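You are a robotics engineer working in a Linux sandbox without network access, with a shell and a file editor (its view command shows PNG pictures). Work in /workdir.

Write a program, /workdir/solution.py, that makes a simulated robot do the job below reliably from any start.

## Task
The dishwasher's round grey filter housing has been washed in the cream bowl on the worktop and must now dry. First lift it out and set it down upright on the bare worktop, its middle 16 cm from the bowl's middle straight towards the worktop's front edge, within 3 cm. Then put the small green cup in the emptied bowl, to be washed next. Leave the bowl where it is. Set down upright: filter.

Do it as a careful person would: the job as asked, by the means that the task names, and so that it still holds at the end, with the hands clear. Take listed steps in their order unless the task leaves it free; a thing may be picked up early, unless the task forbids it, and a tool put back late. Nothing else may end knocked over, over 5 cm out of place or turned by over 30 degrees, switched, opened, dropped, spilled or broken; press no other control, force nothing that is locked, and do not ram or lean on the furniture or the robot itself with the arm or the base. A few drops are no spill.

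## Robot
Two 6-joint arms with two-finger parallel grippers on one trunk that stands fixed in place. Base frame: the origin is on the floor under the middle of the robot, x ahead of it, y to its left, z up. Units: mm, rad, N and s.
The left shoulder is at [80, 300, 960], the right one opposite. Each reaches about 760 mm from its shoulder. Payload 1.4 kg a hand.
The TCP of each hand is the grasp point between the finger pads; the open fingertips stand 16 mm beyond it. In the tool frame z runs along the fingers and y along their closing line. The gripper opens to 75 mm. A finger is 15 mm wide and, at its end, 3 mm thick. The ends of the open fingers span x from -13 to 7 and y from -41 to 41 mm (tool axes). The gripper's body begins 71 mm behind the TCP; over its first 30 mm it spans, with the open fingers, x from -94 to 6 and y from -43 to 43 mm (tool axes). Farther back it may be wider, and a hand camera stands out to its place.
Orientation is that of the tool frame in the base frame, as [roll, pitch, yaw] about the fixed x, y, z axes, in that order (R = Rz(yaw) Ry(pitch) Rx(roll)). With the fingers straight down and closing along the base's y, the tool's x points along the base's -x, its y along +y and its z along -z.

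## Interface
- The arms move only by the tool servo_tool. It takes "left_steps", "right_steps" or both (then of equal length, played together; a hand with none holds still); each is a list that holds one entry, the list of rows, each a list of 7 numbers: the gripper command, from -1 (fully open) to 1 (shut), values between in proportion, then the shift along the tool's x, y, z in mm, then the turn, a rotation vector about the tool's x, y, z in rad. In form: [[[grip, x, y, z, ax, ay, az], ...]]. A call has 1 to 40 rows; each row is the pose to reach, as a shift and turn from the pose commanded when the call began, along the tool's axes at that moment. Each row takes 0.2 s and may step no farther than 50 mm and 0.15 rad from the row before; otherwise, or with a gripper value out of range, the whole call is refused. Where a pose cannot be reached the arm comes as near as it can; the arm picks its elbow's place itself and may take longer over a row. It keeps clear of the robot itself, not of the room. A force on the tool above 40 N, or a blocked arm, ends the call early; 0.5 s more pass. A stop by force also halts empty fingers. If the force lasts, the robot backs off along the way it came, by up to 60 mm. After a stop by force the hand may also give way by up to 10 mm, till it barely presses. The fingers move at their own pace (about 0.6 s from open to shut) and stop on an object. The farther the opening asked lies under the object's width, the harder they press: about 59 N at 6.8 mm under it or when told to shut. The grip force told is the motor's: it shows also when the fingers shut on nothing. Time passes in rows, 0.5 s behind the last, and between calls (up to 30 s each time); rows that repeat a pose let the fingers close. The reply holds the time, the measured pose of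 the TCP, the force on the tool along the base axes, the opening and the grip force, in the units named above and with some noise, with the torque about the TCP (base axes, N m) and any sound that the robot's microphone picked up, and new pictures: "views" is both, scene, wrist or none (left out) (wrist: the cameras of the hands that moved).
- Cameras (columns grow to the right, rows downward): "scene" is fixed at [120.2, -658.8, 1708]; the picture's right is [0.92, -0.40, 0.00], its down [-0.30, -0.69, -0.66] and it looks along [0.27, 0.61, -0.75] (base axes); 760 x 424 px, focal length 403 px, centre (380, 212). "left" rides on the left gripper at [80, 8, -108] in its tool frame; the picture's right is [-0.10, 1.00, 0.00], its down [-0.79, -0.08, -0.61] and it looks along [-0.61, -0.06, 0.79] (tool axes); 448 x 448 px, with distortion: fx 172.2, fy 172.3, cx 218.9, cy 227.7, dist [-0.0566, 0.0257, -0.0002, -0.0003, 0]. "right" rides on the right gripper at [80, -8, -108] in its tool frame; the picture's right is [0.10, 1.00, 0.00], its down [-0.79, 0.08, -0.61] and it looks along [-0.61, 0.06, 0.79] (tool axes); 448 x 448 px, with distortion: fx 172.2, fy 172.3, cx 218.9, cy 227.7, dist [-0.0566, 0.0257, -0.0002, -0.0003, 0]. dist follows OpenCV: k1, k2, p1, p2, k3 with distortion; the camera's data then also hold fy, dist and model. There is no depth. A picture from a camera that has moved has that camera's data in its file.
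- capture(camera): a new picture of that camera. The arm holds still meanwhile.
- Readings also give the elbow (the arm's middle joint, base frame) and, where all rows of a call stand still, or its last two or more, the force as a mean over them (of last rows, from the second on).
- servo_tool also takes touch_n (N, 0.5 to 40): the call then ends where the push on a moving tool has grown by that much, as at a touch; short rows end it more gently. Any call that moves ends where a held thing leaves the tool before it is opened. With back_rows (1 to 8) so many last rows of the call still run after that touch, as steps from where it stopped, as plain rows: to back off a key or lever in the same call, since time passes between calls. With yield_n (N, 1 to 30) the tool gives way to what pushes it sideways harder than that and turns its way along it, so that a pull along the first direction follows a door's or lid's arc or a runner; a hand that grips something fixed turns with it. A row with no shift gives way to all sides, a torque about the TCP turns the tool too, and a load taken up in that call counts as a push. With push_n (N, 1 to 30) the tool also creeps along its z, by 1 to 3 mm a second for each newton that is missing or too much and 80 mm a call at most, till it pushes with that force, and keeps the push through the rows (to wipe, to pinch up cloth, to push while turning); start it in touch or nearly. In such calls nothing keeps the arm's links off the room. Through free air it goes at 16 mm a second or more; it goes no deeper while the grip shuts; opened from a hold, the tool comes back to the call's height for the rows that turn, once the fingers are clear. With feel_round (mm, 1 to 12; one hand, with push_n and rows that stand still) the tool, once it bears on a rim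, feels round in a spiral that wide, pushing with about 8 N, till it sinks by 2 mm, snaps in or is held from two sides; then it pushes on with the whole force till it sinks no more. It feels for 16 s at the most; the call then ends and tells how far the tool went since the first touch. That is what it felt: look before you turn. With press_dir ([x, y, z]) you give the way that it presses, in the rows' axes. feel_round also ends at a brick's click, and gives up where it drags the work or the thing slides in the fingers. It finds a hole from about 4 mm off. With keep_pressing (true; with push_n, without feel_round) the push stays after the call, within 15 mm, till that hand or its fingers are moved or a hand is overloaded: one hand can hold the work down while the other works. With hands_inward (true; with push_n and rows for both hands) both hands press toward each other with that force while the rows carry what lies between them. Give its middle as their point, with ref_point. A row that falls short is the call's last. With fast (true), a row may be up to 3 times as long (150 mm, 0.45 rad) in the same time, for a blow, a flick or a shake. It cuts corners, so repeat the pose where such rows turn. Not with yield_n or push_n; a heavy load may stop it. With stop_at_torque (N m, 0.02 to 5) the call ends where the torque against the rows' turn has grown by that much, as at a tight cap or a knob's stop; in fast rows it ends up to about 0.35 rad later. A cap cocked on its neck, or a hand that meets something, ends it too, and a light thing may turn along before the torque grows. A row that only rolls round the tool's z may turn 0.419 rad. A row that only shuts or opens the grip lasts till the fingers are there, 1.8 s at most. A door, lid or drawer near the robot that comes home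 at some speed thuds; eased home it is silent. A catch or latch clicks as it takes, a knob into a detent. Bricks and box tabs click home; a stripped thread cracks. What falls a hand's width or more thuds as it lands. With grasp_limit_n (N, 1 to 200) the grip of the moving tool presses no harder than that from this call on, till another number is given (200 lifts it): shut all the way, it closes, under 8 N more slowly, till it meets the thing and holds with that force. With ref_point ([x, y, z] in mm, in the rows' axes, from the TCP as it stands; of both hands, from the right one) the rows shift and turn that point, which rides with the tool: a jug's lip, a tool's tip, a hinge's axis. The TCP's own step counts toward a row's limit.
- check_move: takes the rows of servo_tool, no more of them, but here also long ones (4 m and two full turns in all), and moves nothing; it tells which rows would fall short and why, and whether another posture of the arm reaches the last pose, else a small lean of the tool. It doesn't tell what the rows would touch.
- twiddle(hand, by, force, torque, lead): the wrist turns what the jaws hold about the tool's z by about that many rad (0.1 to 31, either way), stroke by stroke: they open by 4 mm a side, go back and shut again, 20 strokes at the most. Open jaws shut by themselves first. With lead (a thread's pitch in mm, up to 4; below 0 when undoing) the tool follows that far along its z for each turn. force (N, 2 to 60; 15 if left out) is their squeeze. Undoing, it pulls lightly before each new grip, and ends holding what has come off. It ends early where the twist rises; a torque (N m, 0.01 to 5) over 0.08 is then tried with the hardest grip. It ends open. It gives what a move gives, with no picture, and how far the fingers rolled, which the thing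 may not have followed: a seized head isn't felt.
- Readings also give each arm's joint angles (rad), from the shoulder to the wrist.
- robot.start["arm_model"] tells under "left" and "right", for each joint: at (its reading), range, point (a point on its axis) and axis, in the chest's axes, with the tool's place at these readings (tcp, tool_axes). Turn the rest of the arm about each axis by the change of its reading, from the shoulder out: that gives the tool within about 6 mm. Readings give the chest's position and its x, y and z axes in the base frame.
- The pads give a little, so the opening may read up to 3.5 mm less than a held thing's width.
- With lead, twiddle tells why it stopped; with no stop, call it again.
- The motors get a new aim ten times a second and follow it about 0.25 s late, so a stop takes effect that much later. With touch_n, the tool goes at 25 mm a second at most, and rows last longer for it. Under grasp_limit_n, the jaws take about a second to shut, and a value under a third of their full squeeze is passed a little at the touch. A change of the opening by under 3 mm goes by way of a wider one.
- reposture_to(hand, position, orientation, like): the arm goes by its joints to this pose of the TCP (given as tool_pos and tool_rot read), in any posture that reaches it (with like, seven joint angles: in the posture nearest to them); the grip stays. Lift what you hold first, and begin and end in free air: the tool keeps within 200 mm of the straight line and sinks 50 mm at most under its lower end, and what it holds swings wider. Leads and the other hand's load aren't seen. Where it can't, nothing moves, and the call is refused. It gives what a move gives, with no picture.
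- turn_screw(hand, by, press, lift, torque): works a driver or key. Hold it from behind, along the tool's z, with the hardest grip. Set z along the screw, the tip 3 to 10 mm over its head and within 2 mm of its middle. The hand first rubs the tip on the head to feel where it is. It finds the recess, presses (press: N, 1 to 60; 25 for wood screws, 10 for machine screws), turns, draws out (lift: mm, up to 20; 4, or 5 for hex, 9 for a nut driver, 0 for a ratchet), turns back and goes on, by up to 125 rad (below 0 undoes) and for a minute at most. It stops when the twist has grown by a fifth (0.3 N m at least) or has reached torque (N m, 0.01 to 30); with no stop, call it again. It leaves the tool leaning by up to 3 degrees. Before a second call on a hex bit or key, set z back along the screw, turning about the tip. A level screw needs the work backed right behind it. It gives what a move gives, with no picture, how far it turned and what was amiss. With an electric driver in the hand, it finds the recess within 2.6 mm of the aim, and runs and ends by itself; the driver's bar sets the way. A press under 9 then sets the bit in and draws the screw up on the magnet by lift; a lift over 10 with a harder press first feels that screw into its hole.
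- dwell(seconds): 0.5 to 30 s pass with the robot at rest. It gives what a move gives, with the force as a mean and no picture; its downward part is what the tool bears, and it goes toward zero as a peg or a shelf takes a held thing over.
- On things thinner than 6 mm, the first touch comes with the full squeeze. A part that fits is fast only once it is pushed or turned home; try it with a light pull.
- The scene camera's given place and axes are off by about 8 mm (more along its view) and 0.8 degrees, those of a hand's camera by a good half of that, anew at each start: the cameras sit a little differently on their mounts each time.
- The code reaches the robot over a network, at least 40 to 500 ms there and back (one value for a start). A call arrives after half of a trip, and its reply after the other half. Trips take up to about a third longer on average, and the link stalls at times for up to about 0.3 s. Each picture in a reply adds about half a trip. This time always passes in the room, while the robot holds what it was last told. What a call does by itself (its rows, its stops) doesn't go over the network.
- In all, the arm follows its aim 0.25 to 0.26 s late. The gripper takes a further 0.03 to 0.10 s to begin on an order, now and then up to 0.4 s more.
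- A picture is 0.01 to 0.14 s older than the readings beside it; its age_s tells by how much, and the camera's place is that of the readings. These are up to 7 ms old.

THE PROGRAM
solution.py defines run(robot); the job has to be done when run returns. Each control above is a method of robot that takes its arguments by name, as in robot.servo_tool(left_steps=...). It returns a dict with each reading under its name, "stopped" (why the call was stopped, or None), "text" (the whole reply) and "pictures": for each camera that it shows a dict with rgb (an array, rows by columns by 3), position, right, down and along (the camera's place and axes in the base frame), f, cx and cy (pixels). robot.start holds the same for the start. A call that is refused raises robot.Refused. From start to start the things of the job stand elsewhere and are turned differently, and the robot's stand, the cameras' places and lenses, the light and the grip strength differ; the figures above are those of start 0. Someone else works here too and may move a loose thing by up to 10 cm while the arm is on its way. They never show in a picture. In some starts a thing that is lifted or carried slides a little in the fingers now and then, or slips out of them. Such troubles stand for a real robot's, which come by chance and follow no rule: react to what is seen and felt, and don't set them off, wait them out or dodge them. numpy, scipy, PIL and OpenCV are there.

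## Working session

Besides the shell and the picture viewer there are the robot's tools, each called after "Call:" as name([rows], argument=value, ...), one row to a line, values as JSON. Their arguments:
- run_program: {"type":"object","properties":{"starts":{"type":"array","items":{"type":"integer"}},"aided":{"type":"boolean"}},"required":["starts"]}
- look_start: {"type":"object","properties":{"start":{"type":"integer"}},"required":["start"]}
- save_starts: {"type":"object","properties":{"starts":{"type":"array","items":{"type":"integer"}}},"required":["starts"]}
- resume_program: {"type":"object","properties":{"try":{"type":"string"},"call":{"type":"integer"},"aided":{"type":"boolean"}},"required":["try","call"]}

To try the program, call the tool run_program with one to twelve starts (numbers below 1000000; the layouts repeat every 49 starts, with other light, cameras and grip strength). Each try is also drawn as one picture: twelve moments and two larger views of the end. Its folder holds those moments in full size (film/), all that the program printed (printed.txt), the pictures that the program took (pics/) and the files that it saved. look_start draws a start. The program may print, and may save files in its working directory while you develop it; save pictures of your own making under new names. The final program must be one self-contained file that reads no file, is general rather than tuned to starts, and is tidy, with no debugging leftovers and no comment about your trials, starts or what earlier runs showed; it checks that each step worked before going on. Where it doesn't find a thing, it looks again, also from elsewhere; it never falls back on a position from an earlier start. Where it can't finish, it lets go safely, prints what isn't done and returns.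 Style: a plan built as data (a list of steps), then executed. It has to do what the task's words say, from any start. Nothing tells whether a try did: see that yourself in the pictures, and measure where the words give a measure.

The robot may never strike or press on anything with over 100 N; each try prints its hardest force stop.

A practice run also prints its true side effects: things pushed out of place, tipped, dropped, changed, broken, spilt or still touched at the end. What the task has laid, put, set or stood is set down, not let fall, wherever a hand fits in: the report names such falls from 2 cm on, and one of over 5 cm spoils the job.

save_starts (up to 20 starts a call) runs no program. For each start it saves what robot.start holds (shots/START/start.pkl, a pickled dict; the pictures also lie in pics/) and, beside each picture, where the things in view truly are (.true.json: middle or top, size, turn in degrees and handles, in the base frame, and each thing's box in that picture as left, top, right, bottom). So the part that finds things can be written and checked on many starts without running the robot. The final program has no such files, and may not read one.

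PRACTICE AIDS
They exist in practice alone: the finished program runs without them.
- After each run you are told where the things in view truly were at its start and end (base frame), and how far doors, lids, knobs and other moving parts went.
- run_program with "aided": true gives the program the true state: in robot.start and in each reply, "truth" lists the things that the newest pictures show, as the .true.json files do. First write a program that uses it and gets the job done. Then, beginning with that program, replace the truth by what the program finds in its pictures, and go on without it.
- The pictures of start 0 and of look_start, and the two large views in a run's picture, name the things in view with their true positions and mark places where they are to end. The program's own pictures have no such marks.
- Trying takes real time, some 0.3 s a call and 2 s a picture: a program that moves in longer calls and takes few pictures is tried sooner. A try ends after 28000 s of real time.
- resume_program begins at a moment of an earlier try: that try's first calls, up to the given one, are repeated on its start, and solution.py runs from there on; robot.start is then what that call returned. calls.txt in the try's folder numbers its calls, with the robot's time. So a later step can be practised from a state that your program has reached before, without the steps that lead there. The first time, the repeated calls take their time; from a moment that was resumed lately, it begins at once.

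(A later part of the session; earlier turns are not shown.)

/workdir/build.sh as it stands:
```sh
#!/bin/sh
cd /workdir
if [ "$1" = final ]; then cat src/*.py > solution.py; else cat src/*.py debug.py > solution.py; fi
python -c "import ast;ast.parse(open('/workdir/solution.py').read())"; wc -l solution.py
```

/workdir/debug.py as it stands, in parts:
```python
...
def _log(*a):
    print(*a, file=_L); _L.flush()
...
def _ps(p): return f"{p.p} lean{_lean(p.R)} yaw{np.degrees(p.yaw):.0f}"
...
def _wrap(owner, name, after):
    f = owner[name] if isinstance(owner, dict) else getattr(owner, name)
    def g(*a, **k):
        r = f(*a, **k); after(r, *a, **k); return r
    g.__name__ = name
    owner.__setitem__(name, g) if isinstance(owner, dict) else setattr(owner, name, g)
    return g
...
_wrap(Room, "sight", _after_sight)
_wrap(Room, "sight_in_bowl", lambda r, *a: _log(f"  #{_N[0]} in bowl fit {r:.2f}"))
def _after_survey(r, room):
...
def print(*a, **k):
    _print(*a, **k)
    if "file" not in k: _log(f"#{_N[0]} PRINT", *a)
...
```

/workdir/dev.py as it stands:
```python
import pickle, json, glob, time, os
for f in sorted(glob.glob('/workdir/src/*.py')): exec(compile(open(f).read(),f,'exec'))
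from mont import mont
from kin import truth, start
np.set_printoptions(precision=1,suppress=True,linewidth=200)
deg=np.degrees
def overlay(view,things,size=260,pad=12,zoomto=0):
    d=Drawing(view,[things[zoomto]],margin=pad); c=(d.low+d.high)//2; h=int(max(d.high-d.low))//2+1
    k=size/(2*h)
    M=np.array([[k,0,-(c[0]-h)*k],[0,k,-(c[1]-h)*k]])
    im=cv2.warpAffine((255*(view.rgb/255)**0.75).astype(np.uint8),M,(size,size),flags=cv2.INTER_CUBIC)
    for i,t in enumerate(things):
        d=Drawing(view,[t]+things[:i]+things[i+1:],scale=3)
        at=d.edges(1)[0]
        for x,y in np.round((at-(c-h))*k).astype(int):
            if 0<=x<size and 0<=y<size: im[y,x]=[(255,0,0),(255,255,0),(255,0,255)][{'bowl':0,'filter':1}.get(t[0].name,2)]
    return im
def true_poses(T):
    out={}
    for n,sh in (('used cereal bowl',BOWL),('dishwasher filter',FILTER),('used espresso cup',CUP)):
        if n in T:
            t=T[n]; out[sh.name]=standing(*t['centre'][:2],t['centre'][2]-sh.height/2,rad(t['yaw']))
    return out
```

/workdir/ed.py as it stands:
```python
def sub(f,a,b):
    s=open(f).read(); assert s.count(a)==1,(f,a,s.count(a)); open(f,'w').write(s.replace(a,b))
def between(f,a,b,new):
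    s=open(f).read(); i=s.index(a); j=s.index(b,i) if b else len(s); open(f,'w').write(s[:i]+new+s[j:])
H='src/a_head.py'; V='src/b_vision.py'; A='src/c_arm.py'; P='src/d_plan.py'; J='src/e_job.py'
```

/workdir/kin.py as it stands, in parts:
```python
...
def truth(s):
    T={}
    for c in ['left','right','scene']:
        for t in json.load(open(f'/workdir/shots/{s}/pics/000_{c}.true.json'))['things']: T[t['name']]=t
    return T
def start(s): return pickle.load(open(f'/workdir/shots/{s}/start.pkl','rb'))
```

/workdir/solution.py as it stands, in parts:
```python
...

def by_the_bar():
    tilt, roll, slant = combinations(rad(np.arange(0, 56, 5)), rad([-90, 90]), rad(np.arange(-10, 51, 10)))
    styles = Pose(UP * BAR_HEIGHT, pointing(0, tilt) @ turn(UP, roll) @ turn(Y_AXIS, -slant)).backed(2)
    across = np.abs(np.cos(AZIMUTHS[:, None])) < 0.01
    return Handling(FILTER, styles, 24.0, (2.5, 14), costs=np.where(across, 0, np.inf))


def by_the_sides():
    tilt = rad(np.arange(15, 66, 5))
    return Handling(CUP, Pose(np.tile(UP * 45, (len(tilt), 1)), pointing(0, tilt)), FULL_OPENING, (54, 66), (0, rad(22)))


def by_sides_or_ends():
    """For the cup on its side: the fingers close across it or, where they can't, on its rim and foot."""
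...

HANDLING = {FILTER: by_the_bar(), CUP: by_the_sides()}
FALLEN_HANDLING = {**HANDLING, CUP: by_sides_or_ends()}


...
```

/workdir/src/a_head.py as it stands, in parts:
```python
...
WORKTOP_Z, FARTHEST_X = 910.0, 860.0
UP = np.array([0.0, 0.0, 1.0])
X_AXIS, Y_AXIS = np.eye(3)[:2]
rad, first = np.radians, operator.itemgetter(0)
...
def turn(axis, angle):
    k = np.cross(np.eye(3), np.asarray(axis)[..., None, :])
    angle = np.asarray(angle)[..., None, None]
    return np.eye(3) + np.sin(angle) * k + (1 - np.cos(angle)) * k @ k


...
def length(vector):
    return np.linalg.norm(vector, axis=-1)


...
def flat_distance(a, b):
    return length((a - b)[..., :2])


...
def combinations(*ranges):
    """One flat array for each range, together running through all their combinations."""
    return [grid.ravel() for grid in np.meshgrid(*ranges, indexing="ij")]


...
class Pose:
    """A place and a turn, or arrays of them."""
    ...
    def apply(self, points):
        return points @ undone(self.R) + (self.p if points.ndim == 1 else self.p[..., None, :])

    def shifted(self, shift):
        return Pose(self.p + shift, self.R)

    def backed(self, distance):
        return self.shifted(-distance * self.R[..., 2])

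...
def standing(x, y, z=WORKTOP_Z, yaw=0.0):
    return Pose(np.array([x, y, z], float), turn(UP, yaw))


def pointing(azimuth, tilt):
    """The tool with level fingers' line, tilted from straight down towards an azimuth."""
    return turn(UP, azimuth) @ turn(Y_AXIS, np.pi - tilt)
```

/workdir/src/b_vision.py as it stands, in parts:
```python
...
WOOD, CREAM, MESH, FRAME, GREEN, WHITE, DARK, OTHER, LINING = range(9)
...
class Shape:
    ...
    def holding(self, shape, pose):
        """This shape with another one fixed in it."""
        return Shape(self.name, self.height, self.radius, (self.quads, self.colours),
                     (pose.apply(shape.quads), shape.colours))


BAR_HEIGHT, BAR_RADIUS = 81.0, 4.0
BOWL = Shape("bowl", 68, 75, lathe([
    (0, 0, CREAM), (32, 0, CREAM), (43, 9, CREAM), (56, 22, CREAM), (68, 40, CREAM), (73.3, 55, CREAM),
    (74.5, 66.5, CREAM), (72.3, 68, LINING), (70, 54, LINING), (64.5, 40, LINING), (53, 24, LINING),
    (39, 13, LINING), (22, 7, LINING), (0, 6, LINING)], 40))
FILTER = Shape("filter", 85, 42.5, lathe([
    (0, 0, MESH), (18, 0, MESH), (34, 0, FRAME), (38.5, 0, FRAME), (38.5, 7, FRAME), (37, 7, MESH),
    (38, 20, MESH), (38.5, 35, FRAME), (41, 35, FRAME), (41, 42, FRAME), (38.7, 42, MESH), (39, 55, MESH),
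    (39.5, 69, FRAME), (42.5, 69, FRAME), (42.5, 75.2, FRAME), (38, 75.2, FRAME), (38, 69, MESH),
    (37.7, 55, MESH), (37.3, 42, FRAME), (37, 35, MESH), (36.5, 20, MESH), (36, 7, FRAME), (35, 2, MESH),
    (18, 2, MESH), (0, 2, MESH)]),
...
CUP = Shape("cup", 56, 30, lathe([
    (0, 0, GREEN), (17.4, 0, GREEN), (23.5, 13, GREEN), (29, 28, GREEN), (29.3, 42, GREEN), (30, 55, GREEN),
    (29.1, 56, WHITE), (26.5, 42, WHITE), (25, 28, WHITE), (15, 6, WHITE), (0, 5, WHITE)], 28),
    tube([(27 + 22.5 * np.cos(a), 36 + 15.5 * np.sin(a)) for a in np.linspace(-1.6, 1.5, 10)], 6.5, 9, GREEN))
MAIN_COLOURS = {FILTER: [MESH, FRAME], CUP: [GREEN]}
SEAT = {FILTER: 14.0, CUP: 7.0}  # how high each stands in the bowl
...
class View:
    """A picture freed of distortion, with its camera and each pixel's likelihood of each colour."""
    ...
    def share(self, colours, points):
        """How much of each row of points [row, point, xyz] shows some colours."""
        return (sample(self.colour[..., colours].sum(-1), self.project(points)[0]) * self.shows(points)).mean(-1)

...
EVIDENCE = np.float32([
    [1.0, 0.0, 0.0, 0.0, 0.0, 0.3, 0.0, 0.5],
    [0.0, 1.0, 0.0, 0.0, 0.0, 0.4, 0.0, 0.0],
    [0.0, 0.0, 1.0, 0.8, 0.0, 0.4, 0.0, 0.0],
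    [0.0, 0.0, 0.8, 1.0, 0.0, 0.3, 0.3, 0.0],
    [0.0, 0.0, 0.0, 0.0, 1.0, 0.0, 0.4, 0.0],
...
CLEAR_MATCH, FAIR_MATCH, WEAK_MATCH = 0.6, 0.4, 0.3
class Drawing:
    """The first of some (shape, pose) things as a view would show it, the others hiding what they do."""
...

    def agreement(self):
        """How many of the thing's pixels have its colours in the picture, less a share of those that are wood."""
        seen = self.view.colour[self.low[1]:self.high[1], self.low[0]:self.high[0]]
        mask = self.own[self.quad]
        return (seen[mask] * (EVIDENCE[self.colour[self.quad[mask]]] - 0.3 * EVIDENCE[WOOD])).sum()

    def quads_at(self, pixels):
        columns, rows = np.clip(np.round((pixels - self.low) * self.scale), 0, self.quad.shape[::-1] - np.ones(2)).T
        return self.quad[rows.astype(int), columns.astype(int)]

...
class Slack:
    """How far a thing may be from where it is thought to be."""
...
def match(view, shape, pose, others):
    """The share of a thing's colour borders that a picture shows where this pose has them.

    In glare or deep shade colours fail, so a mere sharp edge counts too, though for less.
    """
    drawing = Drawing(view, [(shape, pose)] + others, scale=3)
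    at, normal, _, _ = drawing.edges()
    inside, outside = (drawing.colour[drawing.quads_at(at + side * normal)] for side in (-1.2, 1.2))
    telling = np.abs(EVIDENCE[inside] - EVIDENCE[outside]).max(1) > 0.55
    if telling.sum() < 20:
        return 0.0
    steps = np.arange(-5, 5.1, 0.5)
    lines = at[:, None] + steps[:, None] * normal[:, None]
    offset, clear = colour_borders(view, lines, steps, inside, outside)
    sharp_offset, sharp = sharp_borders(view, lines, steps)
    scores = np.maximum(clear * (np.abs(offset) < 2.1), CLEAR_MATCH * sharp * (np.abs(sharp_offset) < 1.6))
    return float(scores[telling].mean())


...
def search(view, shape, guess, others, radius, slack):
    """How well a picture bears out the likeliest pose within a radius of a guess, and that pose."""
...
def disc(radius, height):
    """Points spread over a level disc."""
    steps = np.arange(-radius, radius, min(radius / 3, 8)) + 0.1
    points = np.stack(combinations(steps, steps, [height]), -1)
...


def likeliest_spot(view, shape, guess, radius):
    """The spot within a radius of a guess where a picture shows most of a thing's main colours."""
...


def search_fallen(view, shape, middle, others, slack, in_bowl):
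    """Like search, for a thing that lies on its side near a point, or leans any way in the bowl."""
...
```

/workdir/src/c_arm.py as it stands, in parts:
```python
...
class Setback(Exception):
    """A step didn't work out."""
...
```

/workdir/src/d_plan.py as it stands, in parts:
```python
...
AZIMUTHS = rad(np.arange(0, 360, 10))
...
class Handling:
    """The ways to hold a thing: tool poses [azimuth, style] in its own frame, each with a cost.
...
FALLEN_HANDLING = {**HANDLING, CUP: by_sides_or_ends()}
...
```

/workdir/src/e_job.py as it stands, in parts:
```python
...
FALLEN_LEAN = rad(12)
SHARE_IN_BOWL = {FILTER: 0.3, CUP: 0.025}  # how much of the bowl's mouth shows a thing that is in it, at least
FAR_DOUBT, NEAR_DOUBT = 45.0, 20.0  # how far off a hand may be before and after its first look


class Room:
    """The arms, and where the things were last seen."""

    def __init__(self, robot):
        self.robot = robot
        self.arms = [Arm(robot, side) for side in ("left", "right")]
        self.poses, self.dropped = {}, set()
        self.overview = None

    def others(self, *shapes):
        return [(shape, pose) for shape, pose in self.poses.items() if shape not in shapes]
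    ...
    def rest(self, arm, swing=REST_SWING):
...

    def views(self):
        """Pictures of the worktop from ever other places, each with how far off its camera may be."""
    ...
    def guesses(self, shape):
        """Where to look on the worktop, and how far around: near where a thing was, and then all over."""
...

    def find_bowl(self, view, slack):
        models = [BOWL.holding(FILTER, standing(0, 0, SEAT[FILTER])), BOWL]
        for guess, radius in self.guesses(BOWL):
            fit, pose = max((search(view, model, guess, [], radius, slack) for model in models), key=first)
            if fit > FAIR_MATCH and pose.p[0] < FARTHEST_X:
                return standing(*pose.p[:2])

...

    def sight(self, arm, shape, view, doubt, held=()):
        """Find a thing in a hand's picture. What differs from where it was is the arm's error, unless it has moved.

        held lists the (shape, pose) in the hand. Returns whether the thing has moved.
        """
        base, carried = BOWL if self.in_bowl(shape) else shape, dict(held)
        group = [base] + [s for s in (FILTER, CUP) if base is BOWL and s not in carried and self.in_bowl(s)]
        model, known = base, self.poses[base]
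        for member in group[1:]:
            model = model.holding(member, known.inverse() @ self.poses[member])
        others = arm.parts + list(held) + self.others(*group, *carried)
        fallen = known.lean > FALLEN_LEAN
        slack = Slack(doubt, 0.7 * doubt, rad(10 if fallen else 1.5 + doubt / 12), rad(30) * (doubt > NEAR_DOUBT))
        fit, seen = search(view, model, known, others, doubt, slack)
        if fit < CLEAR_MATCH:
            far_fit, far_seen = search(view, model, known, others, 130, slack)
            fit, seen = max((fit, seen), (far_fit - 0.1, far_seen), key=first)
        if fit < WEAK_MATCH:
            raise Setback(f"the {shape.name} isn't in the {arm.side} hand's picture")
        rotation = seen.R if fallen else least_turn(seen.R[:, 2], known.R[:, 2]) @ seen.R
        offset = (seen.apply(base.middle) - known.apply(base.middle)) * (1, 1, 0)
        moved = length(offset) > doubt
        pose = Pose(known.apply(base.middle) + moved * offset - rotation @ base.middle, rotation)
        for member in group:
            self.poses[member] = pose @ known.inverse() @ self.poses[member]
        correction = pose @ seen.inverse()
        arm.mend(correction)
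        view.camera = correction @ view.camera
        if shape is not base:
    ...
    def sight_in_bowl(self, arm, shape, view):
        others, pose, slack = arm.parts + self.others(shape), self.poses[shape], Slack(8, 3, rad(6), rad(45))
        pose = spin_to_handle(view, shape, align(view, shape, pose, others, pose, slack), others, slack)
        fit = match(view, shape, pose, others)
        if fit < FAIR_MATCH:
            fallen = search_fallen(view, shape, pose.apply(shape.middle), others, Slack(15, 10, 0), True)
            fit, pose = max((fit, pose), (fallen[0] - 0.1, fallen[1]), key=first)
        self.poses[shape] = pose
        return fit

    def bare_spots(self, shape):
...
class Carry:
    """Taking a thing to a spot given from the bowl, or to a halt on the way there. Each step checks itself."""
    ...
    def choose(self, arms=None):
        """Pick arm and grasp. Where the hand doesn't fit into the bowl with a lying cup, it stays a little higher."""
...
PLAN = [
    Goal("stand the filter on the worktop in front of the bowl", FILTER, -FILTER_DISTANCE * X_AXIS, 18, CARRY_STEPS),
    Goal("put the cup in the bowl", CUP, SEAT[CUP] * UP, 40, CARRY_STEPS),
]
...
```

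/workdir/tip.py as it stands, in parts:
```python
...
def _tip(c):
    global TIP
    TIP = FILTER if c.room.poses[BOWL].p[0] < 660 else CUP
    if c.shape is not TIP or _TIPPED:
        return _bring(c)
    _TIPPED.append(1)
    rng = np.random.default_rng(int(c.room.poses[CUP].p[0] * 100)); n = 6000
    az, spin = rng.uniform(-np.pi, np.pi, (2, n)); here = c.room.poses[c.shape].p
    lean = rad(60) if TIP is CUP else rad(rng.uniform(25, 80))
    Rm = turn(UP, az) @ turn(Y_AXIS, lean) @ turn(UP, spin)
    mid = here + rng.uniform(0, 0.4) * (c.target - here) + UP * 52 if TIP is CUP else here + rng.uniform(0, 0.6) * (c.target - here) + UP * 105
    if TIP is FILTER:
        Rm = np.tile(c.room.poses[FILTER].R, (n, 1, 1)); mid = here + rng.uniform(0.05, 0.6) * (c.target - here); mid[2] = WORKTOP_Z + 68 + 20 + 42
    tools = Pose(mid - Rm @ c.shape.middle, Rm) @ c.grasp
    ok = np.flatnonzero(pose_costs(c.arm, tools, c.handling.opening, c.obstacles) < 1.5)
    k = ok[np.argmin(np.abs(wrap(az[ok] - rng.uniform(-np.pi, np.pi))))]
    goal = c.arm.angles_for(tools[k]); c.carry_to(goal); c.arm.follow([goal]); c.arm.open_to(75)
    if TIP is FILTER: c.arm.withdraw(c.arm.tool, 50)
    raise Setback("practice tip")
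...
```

```bash
cd /workdir; cp -r src src_020; cat > e1.py <<'EOF'
from ed import *
between(V,'    def agreement(self):','    def quads_at','''    def own_pixels(self):
        """For each pixel of the thing: its colour as drawn, and each colour's likelihood in the picture."""
        quad = self.quad[::self.scale, ::self.scale]
        seen, mask = self.view.colour[self.low[1]:self.high[1], self.low[0]:self.high[0]], self.own[quad]
        return self.colour[quad[mask]], seen[mask]

    def agreement(self):
        """How many of the thing's pixels have its colours in the picture, less a share of those that are wood."""
        drawn, seen = self.own_pixels()
        return (seen * (EVIDENCE[drawn] - 0.3 * EVIDENCE[WOOD])).sum()

    def presence(self, colours):
        """The share of what is drawn in some colours that has them in the picture."""
        drawn, seen = self.own_pixels()
        wanted = np.isin(drawn, colours)
        return seen[wanted][:, colours].sum() / max(wanted.sum(), 1)

''')
sub(V,'''    In glare or deep shade colours fail, so a mere sharp edge counts too, though for less.
''','''    In glare or deep shade colours fail, so a mere sharp edge counts too, though for less, and only
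    as far as the thing's main colours show at all.
''')
sub(V,'''    return float(scores[telling].mean())
''','''    presence = drawing.presence(MAIN_COLOURS[shape]) if shape in MAIN_COLOURS else 1.0
    return float(scores[telling].mean() * min(presence / 0.4, 1))
''')
between(J,'    def find_bowl(','    def sight(self','''    def bowl_readings(self, view, slack):
        """The poses that a picture may show the bowl in, each after its fit."""
        models = [BOWL.holding(FILTER, standing(0, 0, SEAT[FILTER])), BOWL]
        for guess, radius in self.guesses(BOWL):
            fit, pose = max((search(view, model, guess, [], radius, slack) for model in models), key=first)
            yield fit, standing(*pose.p[:2])

    def readings(self, view, slack, shape, found):
        """The same for a thing that stands in the bowl, on the worktop or on the bowl's rim, or has fallen over."""
        bowl, others = found[BOWL], list(found.items())
        seat, rim = bowl.shifted(UP * SEAT[shape]), bowl.shifted(UP * BOWL.height)
        if shape is CUP and view.share([GREEN], bowl.apply(disc(66, BOWL.height))[None]) > GREEN_IN_BOWL:
            fit, pose = search(view, shape, seat, others, 20, slack)
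            yield 1.0, standing(*(pose if fit > FAIR_MATCH else seat).p[:2], seat.p[2], pose.yaw)
        spots = [(standing(*likeliest_spot(view, shape, *guess)[:2]), 40) for guess in self.guesses(shape)]
        for guess, radius in [(seat, 20), *self.guesses(shape), *spots, (rim, BOWL.radius)]:
            fit, pose = search(view, shape, guess, others, radius, slack)
            if is_free_standing(shape, pose, bowl):
                yield fit, standing(*pose.p[:2], guess.p[2], pose.yaw)
        for guess, _ in [*spots, (seat, 20)]:
            fit, pose = search_fallen(view, shape, guess.p + shape.middle, others, slack, guess is seat)
            yield fit - 0.08, pose

    def survey(self):
        """Draw the hands back and find all the things anew."""
        found = {}
        for view, slack in self.views():
            for shape in (BOWL, FILTER, CUP):
                if shape not in found and (shape is BOWL or BOWL in found):
                    fit, pose = best_reading(self.bowl_readings(view, slack) if shape is BOWL
                                             else self.readings(view, slack, shape, found))
                    if fit > FAIR_MATCH:
                        found[shape] = pose
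            if len(found) == 3:
                break
        else:
            raise Setback("not found: " + ", ".join(s.name for s in (BOWL, FILTER, CUP) if s not in found))
        self.poses = found
        for arm in self.arms:
            self.rest(arm)

''')
sub(J,'''SHARE_IN_BOWL = {FILTER: 0.3, CUP: 0.025}  # how much of the bowl's mouth shows a thing that is in it, at least
''','''GREEN_IN_BOWL = 0.025  # this much of the bowl's mouth, at least, is green when the cup is in it
''')
sub(J,'''

class Room:''','''

def is_free_standing(shape, pose, bowl):
    """Whether a thing could stand like this: in the bowl, on its rim, or on the worktop clear of it."""
    distance = flat_distance(pose.p, bowl.p)
    if pose.p[2] > WORKTOP_Z + BOWL.height / 2:
        return abs(distance - BOWL.radius) < shape.radius / 2
    return abs(distance - 65) > 25


def best_reading(readings):
    """The first clear one of some (fit, pose) that lie within reach, or else the best."""
    best = (0.0, None)
    for fit, pose in readings:
        if fit > best[0] and pose.p[0] < FARTHEST_X:
            best = (fit, pose)
        if best[0] > CLEAR_MATCH:
            break
    return best


class Room:''')
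sub(J,'''        self.poses[shape] = pose
        return fit
''','''        if fit < WEAK_MATCH:
            raise Setback(f"the {shape.name} can't be made out in the bowl")
        self.poses[shape] = pose
''')
sub('debug.py','''_wrap(Room, "sight_in_bowl", lambda r, *a: _log(f"  #{_N[0]} in bowl fit {r:.2f}"))''','''_wrap(Room, "sight_in_bowl", lambda r, room, arm, sh, v: _log(f"  #{_N[0]} in bowl fit {match(v, sh, room.poses[sh], arm.parts + room.others(sh)):.2f} p{Drawing(v, [(sh, room.poses[sh])] + arm.parts + room.others(sh)).presence(MAIN_COLOURS[sh]):.2f}"))
_wrap(globals(), "best_reading", lambda r, g: _log(f"  #{_N[0]} best reading {r[0]:.2f}", r[1] and _ps(r[1])))''')
EOF
python e1.py
cat > t6.py <<'EOF'
from dev import *
import re,sys,ast
from multiprocessing import Pool
cv2.setNumThreads(1)
class R: pass
def load(f):
    j=json.load(open(f[:-3]+'json')); j['rgb']=cv2.imread(f)[:,:,::-1]; return j
def truths(d):
    out={}
    for l in open(d+'/trace.txt'):
        if ' truth [' in l:
            out[int(re.search(r'#(\d+)',l).group(1))]={t[0]:t[1:] for t in ast.literal_eval(l.split('truth',1)[1].strip())}
    return out
def survey(room,v,T):
    sl=Slack(40,5,rad(1),np.inf); t0=time.time(); fit,b=best_reading(room.bowl_readings(v,sl))
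    if fit<FAIR_MATCH: return f'NO BOWL {fit:.2f}'
    found={BOWL:b}; e=b.apply(BOWL.middle)-T['bowl'][0]; out=f"b{fit:.2f}"+f" BAD{e}"*int(length(e)>60)
    for sh in (FILTER,CUP):
        fit,p=best_reading(room.readings(v,sl,sh,found))
        if fit<FAIR_MATCH: out+=f" {sh.name[0]} NONE{fit:.2f} {T.get(sh.name)}"; continue
        found[sh]=p
        if sh.name not in T: out+=f" {sh.name[0]} hidden but {fit:.2f} {p.p}"; continue
        err=length(p.apply(sh.middle)-T[sh.name][0]-e); tl=T[sh.name][2]
        out+=f" {sh.name[0]}{fit:.2f}"+f" e{err:.0f}"*int(err>18)+f" l{deg(p.lean):.0f}/{tl}"*int(tl>10 or p.lean>.2)
    room.poses=found
    return out+f" {time.time()-t0:.0f}s"*(time.time()-t0>6)
def one(d):
    r=R()
    if d.isdigit():
        r.start=start(int(d)); T={k.split()[-1]:(t['centre'],0,0) for k,t in truth(int(d)).items() if k in ('used cereal bowl','dishwasher filter','used espresso cup')}
        return d+' '+survey(Room(r),View(r.start['pictures']['scene']),T)
    r.start=start(int(d.split('start')[1])%49); room=Room(r); TT=truths(d); last=None; out=[]
    pics=[f for f in sorted(glob.glob(d+'/pics/*.png')) if not os.path.basename(f).startswith('000')]
    for f,n in zip(pics,sorted(TT)):
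        T=TT[n]; key=str({k:np.round(np.array(v[0])/5).tolist() for k,v in T.items()})
        if 'scene' not in f or 'bowl' not in T or key==last: continue
        last=key; out.append(f"#{n} "+survey(room,View(load(f)),T))
    return d[5:]+' '+' | '.join(out)
if __name__=='__main__':
    np.set_printoptions(precision=0)
    with Pool(2) as P:
        for o in P.imap(one,sys.argv[1:]): print(o,end='; ' if len(o)<60 else '\n',flush=True)
EOF
export OMP_NUM_THREADS=1 OPENBLAS_NUM_THREADS=1; timeout 570 python t6.py $(seq 0 39) $(seq 49 88); echo;  timeout 400 python t6.py runs/019_start* runs/018_start* runs/017_start{36,20,14} runs/015_start12
```

```text
0 b0.80 f0.88 c0.91; 1 b0.99 f0.95 c0.88; 2 b0.92 f0.97 c0.80; 3 b0.71 f0.80 c0.89; 4 b0.91 f0.90 c0.84; 5 b0.97 f0.87 c0.87; 6 b0.90 f0.92 c0.89; 7 b0.71 f0.58 c0.89 10s; 8 b0.98 f0.90 c0.88; 9 b0.94 f0.87 c0.87; 10 b0.86 f0.87 c0.89; 11 b0.74 f0.74 c0.89; 12 b0.99 f0.98 c0.91; 13 b0.93 f0.94 c0.93; 14 b0.97 f0.91 c NONE0.20 ([478.0, -234.0, 938.0], 0, 0) 7s; 15 b0.95 f0.91 c0.87; 16 b0.88 f0.78 c0.87 e19; 17 b0.90 f0.86 c0.88; 18 b0.96 f0.94 c0.89; 19 b0.93 f0.94 c0.82; 20 b0.82 f0.81 c0.86; 21 b0.91 f0.89 c0.94; 22 b0.94 f0.90 c0.92; 23 b0.80 f0.61 c0.84; 24 b0.97 f0.96 c0.94; 25 b1.00 f1.00 c0.92; 26 b0.92 f0.89 c0.85; 27 b0.77 f0.76 c0.86; 28 b0.72 f0.73 c0.77; 29 b0.94 f0.87 c NONE0.22 ([501.0, -205.0, 938.0], 0, 0) 7s; 30 b0.97 f0.95 c0.90; 31 b0.77 f0.82 c0.85; 32 b0.98 f0.94 c0.77; 33 b0.91 f0.93 c0.86; 34 b0.96 f0.91 c0.71; 35 b0.97 f0.84 c0.74; 36 b0.67 f0.66 c0.78; 37 b0.95 f0.92 c0.88; 38 b0.94 f0.88 c0.88; 39 b1.00 f0.96 c0.90; 49 b0.84 f0.93 c0.92; 50 b0.96 f0.93 c0.86; 51 b0.93 f0.97 c0.81; 52 b0.99 f0.88 c0.89; 53 b0.94 f0.79 c0.82; 54 b0.83 f0.78 c0.89; 55 b0.94 f0.93 c0.87; 56 b0.82 f0.88 c0.81; 57 b0.94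 f0.83 c0.93; 58 b0.92 f0.93 c0.91; 59 b0.84 f0.94 c0.88; 60 b0.91 f0.82 c0.74; 61 b0.92 f0.75 c0.83; 62 b0.90 f0.89 c0.75; 63 b0.87 f0.80 c0.85; 64 b0.87 f0.56 c0.87 9s; 65 b0.96 f0.90 c0.90; 66 b0.82 f0.79 c0.89; 67 b0.90 f0.87 c0.88; 68 b0.79 f0.87 c0.90; 69 b0.90 f0.91 c0.89; 70 b1.00 f0.92 c0.87; 71 b0.95 f0.96 c0.92; 72 b0.87 f0.89 c0.90; 73 b0.91 f0.85 c0.94; 74 b0.92 f0.92 c0.75; 75 b0.96 f0.91 c0.81; 76 b0.99 f0.89 c0.83; 77 b0.94 f0.99 c0.94; 78 b0.89 f0.83 c0.84; 79 b0.75 f0.67 c0.82; 80 b0.93 f0.87 c0.77; 81 b0.87 f0.85 c0.89; 82 b0.98 f0.95 c0.87; 83 b0.84 f0.89 c0.78; 84 b1.00 f0.98 c0.85; 85 b1.00 f0.95 c0.75; 86 b0.86 f0.81 c0.86; 87 b0.81 f0.79 c0.82; 88 b0.93 f0.83 c0.85; 
019_start0 #3 b0.78 f0.86 c0.84 | #29 b0.56 f0.87 c0.89 | #68 b0.72 f NONE0.23 ([367.0, -76.0, 44.0], 101.0, 0) c0.88 9s
019_start10 #3 b0.86 f0.80 c0.89 | #63 b0.91 f1.00 c0.88 | #102 b0.95 f1.00 c1.00
019_start17 #3 b0.88 f0.82 c0.89 | #67 b0.90 f1.00 c0.88 | #110 b0.93 f1.00 c1.00
019_start19 #3 b0.90 f0.90 c0.65 | #30 b0.93 f0.62 e18 l0/79 c0.67
019_start3 #3 b0.79 f0.80 c0.88 | #30 b0.62 f0.70 e90 c0.87 | #57 b0.93 f0.87 l86/87 c0.87 | #93 b0.92 f1.00 c0.87 | #131 b0.83 f0.99 c1.00
019_start33 #3 b0.86 f0.90 c0.87 | #39 b0.87 f0.97 c0.87 | #64 b0.85 f0.96 c0.84 l63/67 6s | #101 b0.91 f0.98 c1.00 l0/67
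019_start39 #3 b1.00 f0.93 c0.87 | #38 b0.97 f1.00 c0.88 | #64 b0.99 f1.00 c0.87 l67/67 | #102 b1.00 f1.00 c1.00 l0/68
019_start9 #3 b0.93 f0.86 c0.87 | #40 b0.98 f0.99 c0.89 | #67 b0.98 f0.97 c0.84 l65/67 6s | #108 b0.98 f0.97 c1.00 l0/67
018_start14 #3 b0.91 f0.92 c0.56 6s | #38 b0.94 f1.00 c0.77 | #62 b0.94 f0.96 c0.91 l67/67 | #98 b0.98 f0.99 c1.00 l0/67
018_start16 #3 b0.84 f0.83 c0.89 e19 | #39 b0.82 f0.99 c0.90 e19 | #57 b0.83 f0.99 c0.84 | #82 b0.82 f0.99 c0.90 | #105 b0.83 f0.99 c0.90 | #144 b0.81 f1.00 c0.81 | #181 b0.86 f0.99 c1.00
018_start19 #3 b0.92 f0.94 c0.68 | #41 b0.82 f0.96 c0.69 | #69 b0.82 f0.98 c0.88 l67/67 6s | #106 b0.83 f0.98 c0.87 l63/67 | #136 b0.87 f0.98 c1.00 l0/67
018_start3 #3 b0.80 f0.79 c0.86 | #41 b0.92 f0.94 c0.86 | #66 b0.91 f0.97 c0.73 l70/67 6s | #101 b0.88 f0.96 c1.00 l0/67
018_start5 #3 b0.98 f0.86 c0.81 | #43 b0.92 f1.00 c0.84 | #58 b0.92 f1.00 c0.89 | #85 b0.92 f1.00 c0.80 l68/67 | #124 b0.97 f1.00 c1.00 l0/68
018_start9 #3 b0.91 f0.88 c0.87 | #40 b0.98 f0.98 c0.89 | #68 b0.98 f0.97 c0.88 l65/67 | #108 b0.98 f0.97 c0.91 l65/67 | #148 b0.98 f0.97 c0.90 l64/67 8s | #185 b0.98 f0.97 c0.90 l66/67 | #221 b0.98 f0.98 c0.90 l65/67 | #258 b0.98 f0.98 c0.90 l64/67 6s | #296 b0.98 f0.96 c0.90 l64/67 | #335 b0.98 f0.97 c0.92 l65/67 | #375 b0.98 f0.96 c0.89 l67/68 | #414 b0.99 f0.97 c0.89 l64/67 | #444 b0.97 f0.97 c0.86 l64/67
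017_start36 #3 b0.67 f0.68 c0.69 | #47 b0.65 f1.00 c0.66 | #85 b0.65 f1.00 c0.72 | #125 b0.63 f1.00 c1.00
017_start20 #3 b0.75 f0.75 c0.89 | #39 b0.87 f0.98 c0.89 | #61 b0.85 f0.99 c0.89 | #98 b0.75 f0.99 c1.00
017_start14 #3 b0.92 f0.94 c0.50 6s | #43 b0.94 f1.00 c0.71 | #66 b0.94 f0.99 c0.95 | #159 b0.94 f1.00 c0.91 | #186 b0.94 f0.99 c0.92 l66/67
015_start12 #3 b1.00 f0.98 c0.88 | #42 b1.00 f1.00 c0.86 | #79 b1.00 f1.00 c0.87 | #118 b1.00 f1.00 c0.88 | #142 b0.99 f1.00 c0.86 l64/67
```

```bash
cd /workdir; cat > e2.py <<'EOF'
from ed import *
between(J,'def is_free_standing','def best_reading','')
between(J,'''        bowl, others = found[BOWL], list(found.items())
        seat, rim''','    def survey','''        bowl, others = found[BOWL], list(found.items())
        seat = bowl.shifted(UP * SEAT[shape])

        def upright(guess, radius, nearest, farthest):
            fit, pose = search(view, shape, guess, others, radius, slack)
            possible = nearest <= flat_distance(pose.p, bowl.p) < farthest
            return fit * possible, standing(*pose.p[:2], guess.p[2], pose.yaw)

        fit, pose = upright(seat, 20, 0, 35)
        if shape is CUP and view.share([GREEN], bowl.apply(disc(66, BOWL.height))[None]) > GREEN_IN_BOWL:
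            fit, pose = 1.0, pose if fit > FAIR_MATCH else seat
        yield fit, pose
        perched = upright(bowl.shifted(UP * BOWL.height), BOWL.radius, 55, 85)
        spots = [(standing(*likeliest_spot(view, shape, *guess)[:2]), 40) for guess in self.guesses(shape)]
        for guess, radius in [*self.guesses(shape), *spots]:
            yield max(upright(guess, radius, 85, np.inf), perched, key=first)
        for guess in [spot for spot, _ in spots] + [seat]:
            fit, pose = search_fallen(view, shape, guess.p + shape.middle, others, slack, guess is seat)
            yield fit - 0.08, pose

''')
EOF
python e2.py; export OMP_NUM_THREADS=1 OPENBLAS_NUM_THREADS=1; timeout 570 python t6.py $(seq 0 39) $(seq 49 88) | tr ';' '\n' | grep -e NO -e ' e[0-9]' -e ' l[0-9]' -e BAD -e '[0-9]s' -e '0\.[0-5]';  timeout 400 python t6.py runs/019_start{0,3,19,10,17} runs/017_start{36,14}
```

```text
 7 b0.71 f0.58 c0.89 7s
 14 b0.97 f0.91 c NONE0.20 ([478.0, -234.0, 938.0], 0, 0)
 16 b0.88 f0.78 c0.87 e19
 29 b0.94 f0.87 c NONE0.22 ([501.0, -205.0, 938.0], 0, 0)
 64 b0.87 f0.56 c0.87 9s
019_start0 #3 b0.78 f0.86 c0.84 | #29 b0.56 f0.87 c0.89 | #68 b0.72 f NONE0.23 ([367.0, -76.0, 44.0], 101.0, 0) c0.88 10s
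019_start3 #3 b0.79 f0.80 c0.88 | #30 b0.62 f0.70 e90 c0.87 | #57 b0.93 f0.87 l86/87 c0.87 6s | #93 b0.92 f1.00 c0.87 | #131 b0.83 f0.99 c1.00
019_start19 #3 b0.90 f0.90 c0.65 | #30 b0.93 f0.62 e18 l0/79 c0.67
019_start10 #3 b0.86 f0.80 c0.89 | #63 b0.91 f1.00 c0.88 | #102 b0.95 f1.00 c1.00
019_start17 #3 b0.88 f0.82 c0.89 | #67 b0.90 f1.00 c0.88 | #110 b0.93 f1.00 c1.00
017_start36 #3 b0.67 f0.68 c0.69 | #47 b0.65 f1.00 c0.66 | #85 b0.65 f1.00 c0.72 | #125 b0.63 f1.00 c1.00
017_start14 #3 b0.92 f0.94 c0.50 7s | #43 b0.94 f1.00 c0.71 | #66 b0.94 f0.99 c0.95 | #159 b0.94 f1.00 c0.91 | #186 b0.94 f0.99 c0.92 l66/67 6s
```

```bash
cd /workdir; cat > e3.py <<'EOF'
from ed import *
sub(J,'''        fit, pose = upright(seat, 20, 0, 35)
        if shape is CUP and view.share([GREEN], bowl.apply(disc(66, BOWL.height))[None]) > GREEN_IN_BOWL:
            fit, pose = 1.0, pose if fit > FAIR_MATCH else seat
        yield fit, pose
        perched = upright(bowl.shifted(UP * BOWL.height), BOWL.radius, 55, 85)
''','''        seated = upright(seat, 20, 0, 35)
        if shape is CUP and view.share([GREEN], bowl.apply(disc(66, BOWL.height))[None]) > GREEN_IN_BOWL:
            yield 1.0, seated[1] if seated[0] > FAIR_MATCH else seat
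        perched = upright(bowl.shifted(UP * BOWL.height), BOWL.radius, 55, 85)
        yield max(seated, perched, key=first)
''')
EOF
python e3.py; export OMP_NUM_THREADS=1 OPENBLAS_NUM_THREADS=1; timeout 570 python t6.py $(seq 0 39) $(seq 49 88) | tr ';' '\n' | grep -e NO -e ' e[0-9]' -e ' l[0-9]' -e BAD -e '[0-9]s' -e '0\.[0-5]';  timeout 400 python t6.py runs/019_start{0,3,19,10,17} runs/017_start{36,14}
```

```text
 7 b0.71 f0.58 c0.89 11s
 14 b0.97 f0.91 c NONE0.20 ([478.0, -234.0, 938.0], 0, 0) 7s
 16 b0.88 f0.78 c0.87 e19
 29 b0.94 f0.87 c NONE0.22 ([501.0, -205.0, 938.0], 0, 0) 7s
 64 b0.87 f0.56 c0.87 10s
019_start0 #3 b0.78 f0.86 c0.84 | #29 b0.56 f0.87 c0.89 | #68 b0.72 f NONE0.23 ([367.0, -76.0, 44.0], 101.0, 0) c0.88 11s
019_start3 #3 b0.79 f0.80 c0.88 | #30 b0.62 f0.87 c0.87 | #57 b0.93 f0.72 l84/87 c0.87 | #93 b0.92 f1.00 c0.87 | #131 b0.83 f1.00 c1.00
019_start19 #3 b0.90 f0.90 c0.65 | #30 b0.93 f0.62 e18 l0/79 c0.67
019_start10 #3 b0.86 f0.80 c0.89 | #63 b0.91 f1.00 c0.88 | #102 b0.95 f1.00 c1.00
019_start17 #3 b0.88 f0.82 c0.89 | #67 b0.90 f1.00 c0.88 | #110 b0.93 f1.00 c1.00
017_start36 #3 b0.67 f0.68 c0.69 | #47 b0.65 f1.00 c0.66 | #85 b0.65 f1.00 c0.72 | #125 b0.63 f1.00 c1.00
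017_start14 #3 b0.92 f0.94 c0.50 7s | #43 b0.94 f1.00 c0.71 | #66 b0.94 f0.99 c0.95 | #159 b0.94 f1.00 c0.91 | #186 b0.94 f0.99 c0.92 l66/67
```

```bash
cd /workdir; cat > t13.py <<'EOF'
from t6 import *
def variant(tilts,slants):
    tilt, roll, slant = combinations(rad(tilts), rad([-90, 90]), rad(slants))
    styles = Pose(UP * BAR_HEIGHT, pointing(0, tilt) @ turn(UP, roll) @ turn(Y_AXIS, -slant)).backed(2)
    across = np.abs(np.cos(AZIMUTHS[:, None])) < 0.01
    return Handling(FILTER, styles, 24.0, (2.5, 14), costs=np.where(across, 0, np.inf))
VAR={'now':FALLEN_HANDLING[FILTER],'wide':variant(np.arange(0,66,5),np.arange(-30,81,10))}
def one(s):
    rng=np.random.default_rng(s); r=R(); r.start=start(s%40); room=Room(r); room.overview=View(r.start['pictures']['scene']); T=true_poses(truth(s%40))
    az=s%8*45; spin=rng.uniform(0,180); Rm=turn(UP,rad(az))@turn(Y_AXIS,rad(87))@turn(UP,rad(spin))
    mid=T['bowl'].p+(-rng.uniform(125,180),rng.uniform(-80,80),42)
    room.poses={BOWL:T['bowl'],FILTER:Pose(mid-Rm@FILTER.middle,Rm),CUP:T['cup']}; out=[]
    for k,h in VAR.items():
        FALLEN_HANDLING[FILTER]=h; c=Carry(room,FILTER,PLAN[0].offset)
        try: c.choose(); out.append(round(c.move.cost,1))
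        except Setback: out.append(None)
    return az,out
if __name__=='__main__':
    for k,h in VAR.items(): print(k,(h.costs<1).sum(),(h.costs<3).sum())
    with Pool(2) as P: res=P.map(one,range(64))
    for az in range(0,360,45): print(az,[o for a,o in res if a==az])
EOF
export OMP_NUM_THREADS=1 OPENBLAS_NUM_THREADS=1; timeout 570 python t13.py | sed 's/np.float64//g; s/[()]//g'
```

```text
now 268 288
wide 352 396
0 [[None, None], [None, None], [None, None], [None, None], [None, None], [None, None], [None, None], [None, None]]
45 [[1.7, 1.7], [None, None], [None, 0.8], [None, None], [None, None], [0.8, 0.4], [None, None], [None, 1.6]]
90 [[0.7, 0.7], [0.2, 0.2], [0.8, 0.8], [1.0, 1.0], [0.3, 0.2], [0.7, 0.7], [0.5, 0.5], [0.6, 0.6]]
135 [[0.4, 0.4], [1.2, 0.5], [0.9, 0.9], [0.6, 0.6], [0.6, 0.6], [0.7, 0.7], [0.4, 0.3], [0.8, 0.8]]
180 [[None, 0.5], [0.5, 0.5], [0.6, 0.6], [0.7, 0.5], [0.4, 0.4], [0.4, 0.4], [0.8, 0.8], [0.7, 0.7]]
225 [[0.6, 0.6], [0.8, 0.6], [0.6, 0.6], [0.2, 0.2], [0.6, 0.6], [0.9, 0.9], [0.2, 0.2], [0.8, 0.8]]
270 [[1.0, 1.0], [1.3, 1.3], [1.2, 1.2], [0.8, 0.8], [1.3, 1.3], [2.8, 2.5], [0.7, 0.6], [0.8, 0.8]]
315 [[2.0, 2.0], [None, None], [0.7, 0.7], [None, None], [None, None], [1.9, 1.9], [None, None], [1.0, 1.0]]
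```

```bash
cd /workdir; cat > e4.py <<'EOF'
from ed import *
sub(P,'''def by_the_bar():
    tilt, roll, slant = combinations(rad(np.arange(0, 56, 5)), rad([-90, 90]), rad(np.arange(-10, 51, 10)))
''','''def by_the_bar(tilts, slants):
    """For the filter: the fingers pinch its bar, tilted about it and slanted along it by so many degrees."""
    tilt, roll, slant = combinations(rad(tilts), rad([-90, 90]), rad(slants))
''')
sub(P,'''HANDLING = {FILTER: by_the_bar(), CUP: by_the_sides()}
FALLEN_HANDLING = {**HANDLING, CUP: by_sides_or_ends()}
''','''HANDLING = {FILTER: by_the_bar(range(0, 56, 5), range(-10, 51, 10)), CUP: by_the_sides()}
FALLEN_HANDLING = {FILTER: by_the_bar(range(0, 66, 5), range(-30, 81, 10)), CUP: by_sides_or_ends()}
''')
sub('tip.py','TIP = FILTER if c.room.poses[BOWL].p[0] < 660 else CUP','TIP = FILTER')
sub('tip.py','rng.uniform(0.05, 0.6) * (c.target - here); mid[2]','rng.uniform(0.25, 0.68) * (c.target - here); mid[2]')
EOF
python e4.py; ./build.sh; cat tip.py >> solution.py
```

```text
1400 solution.py
```

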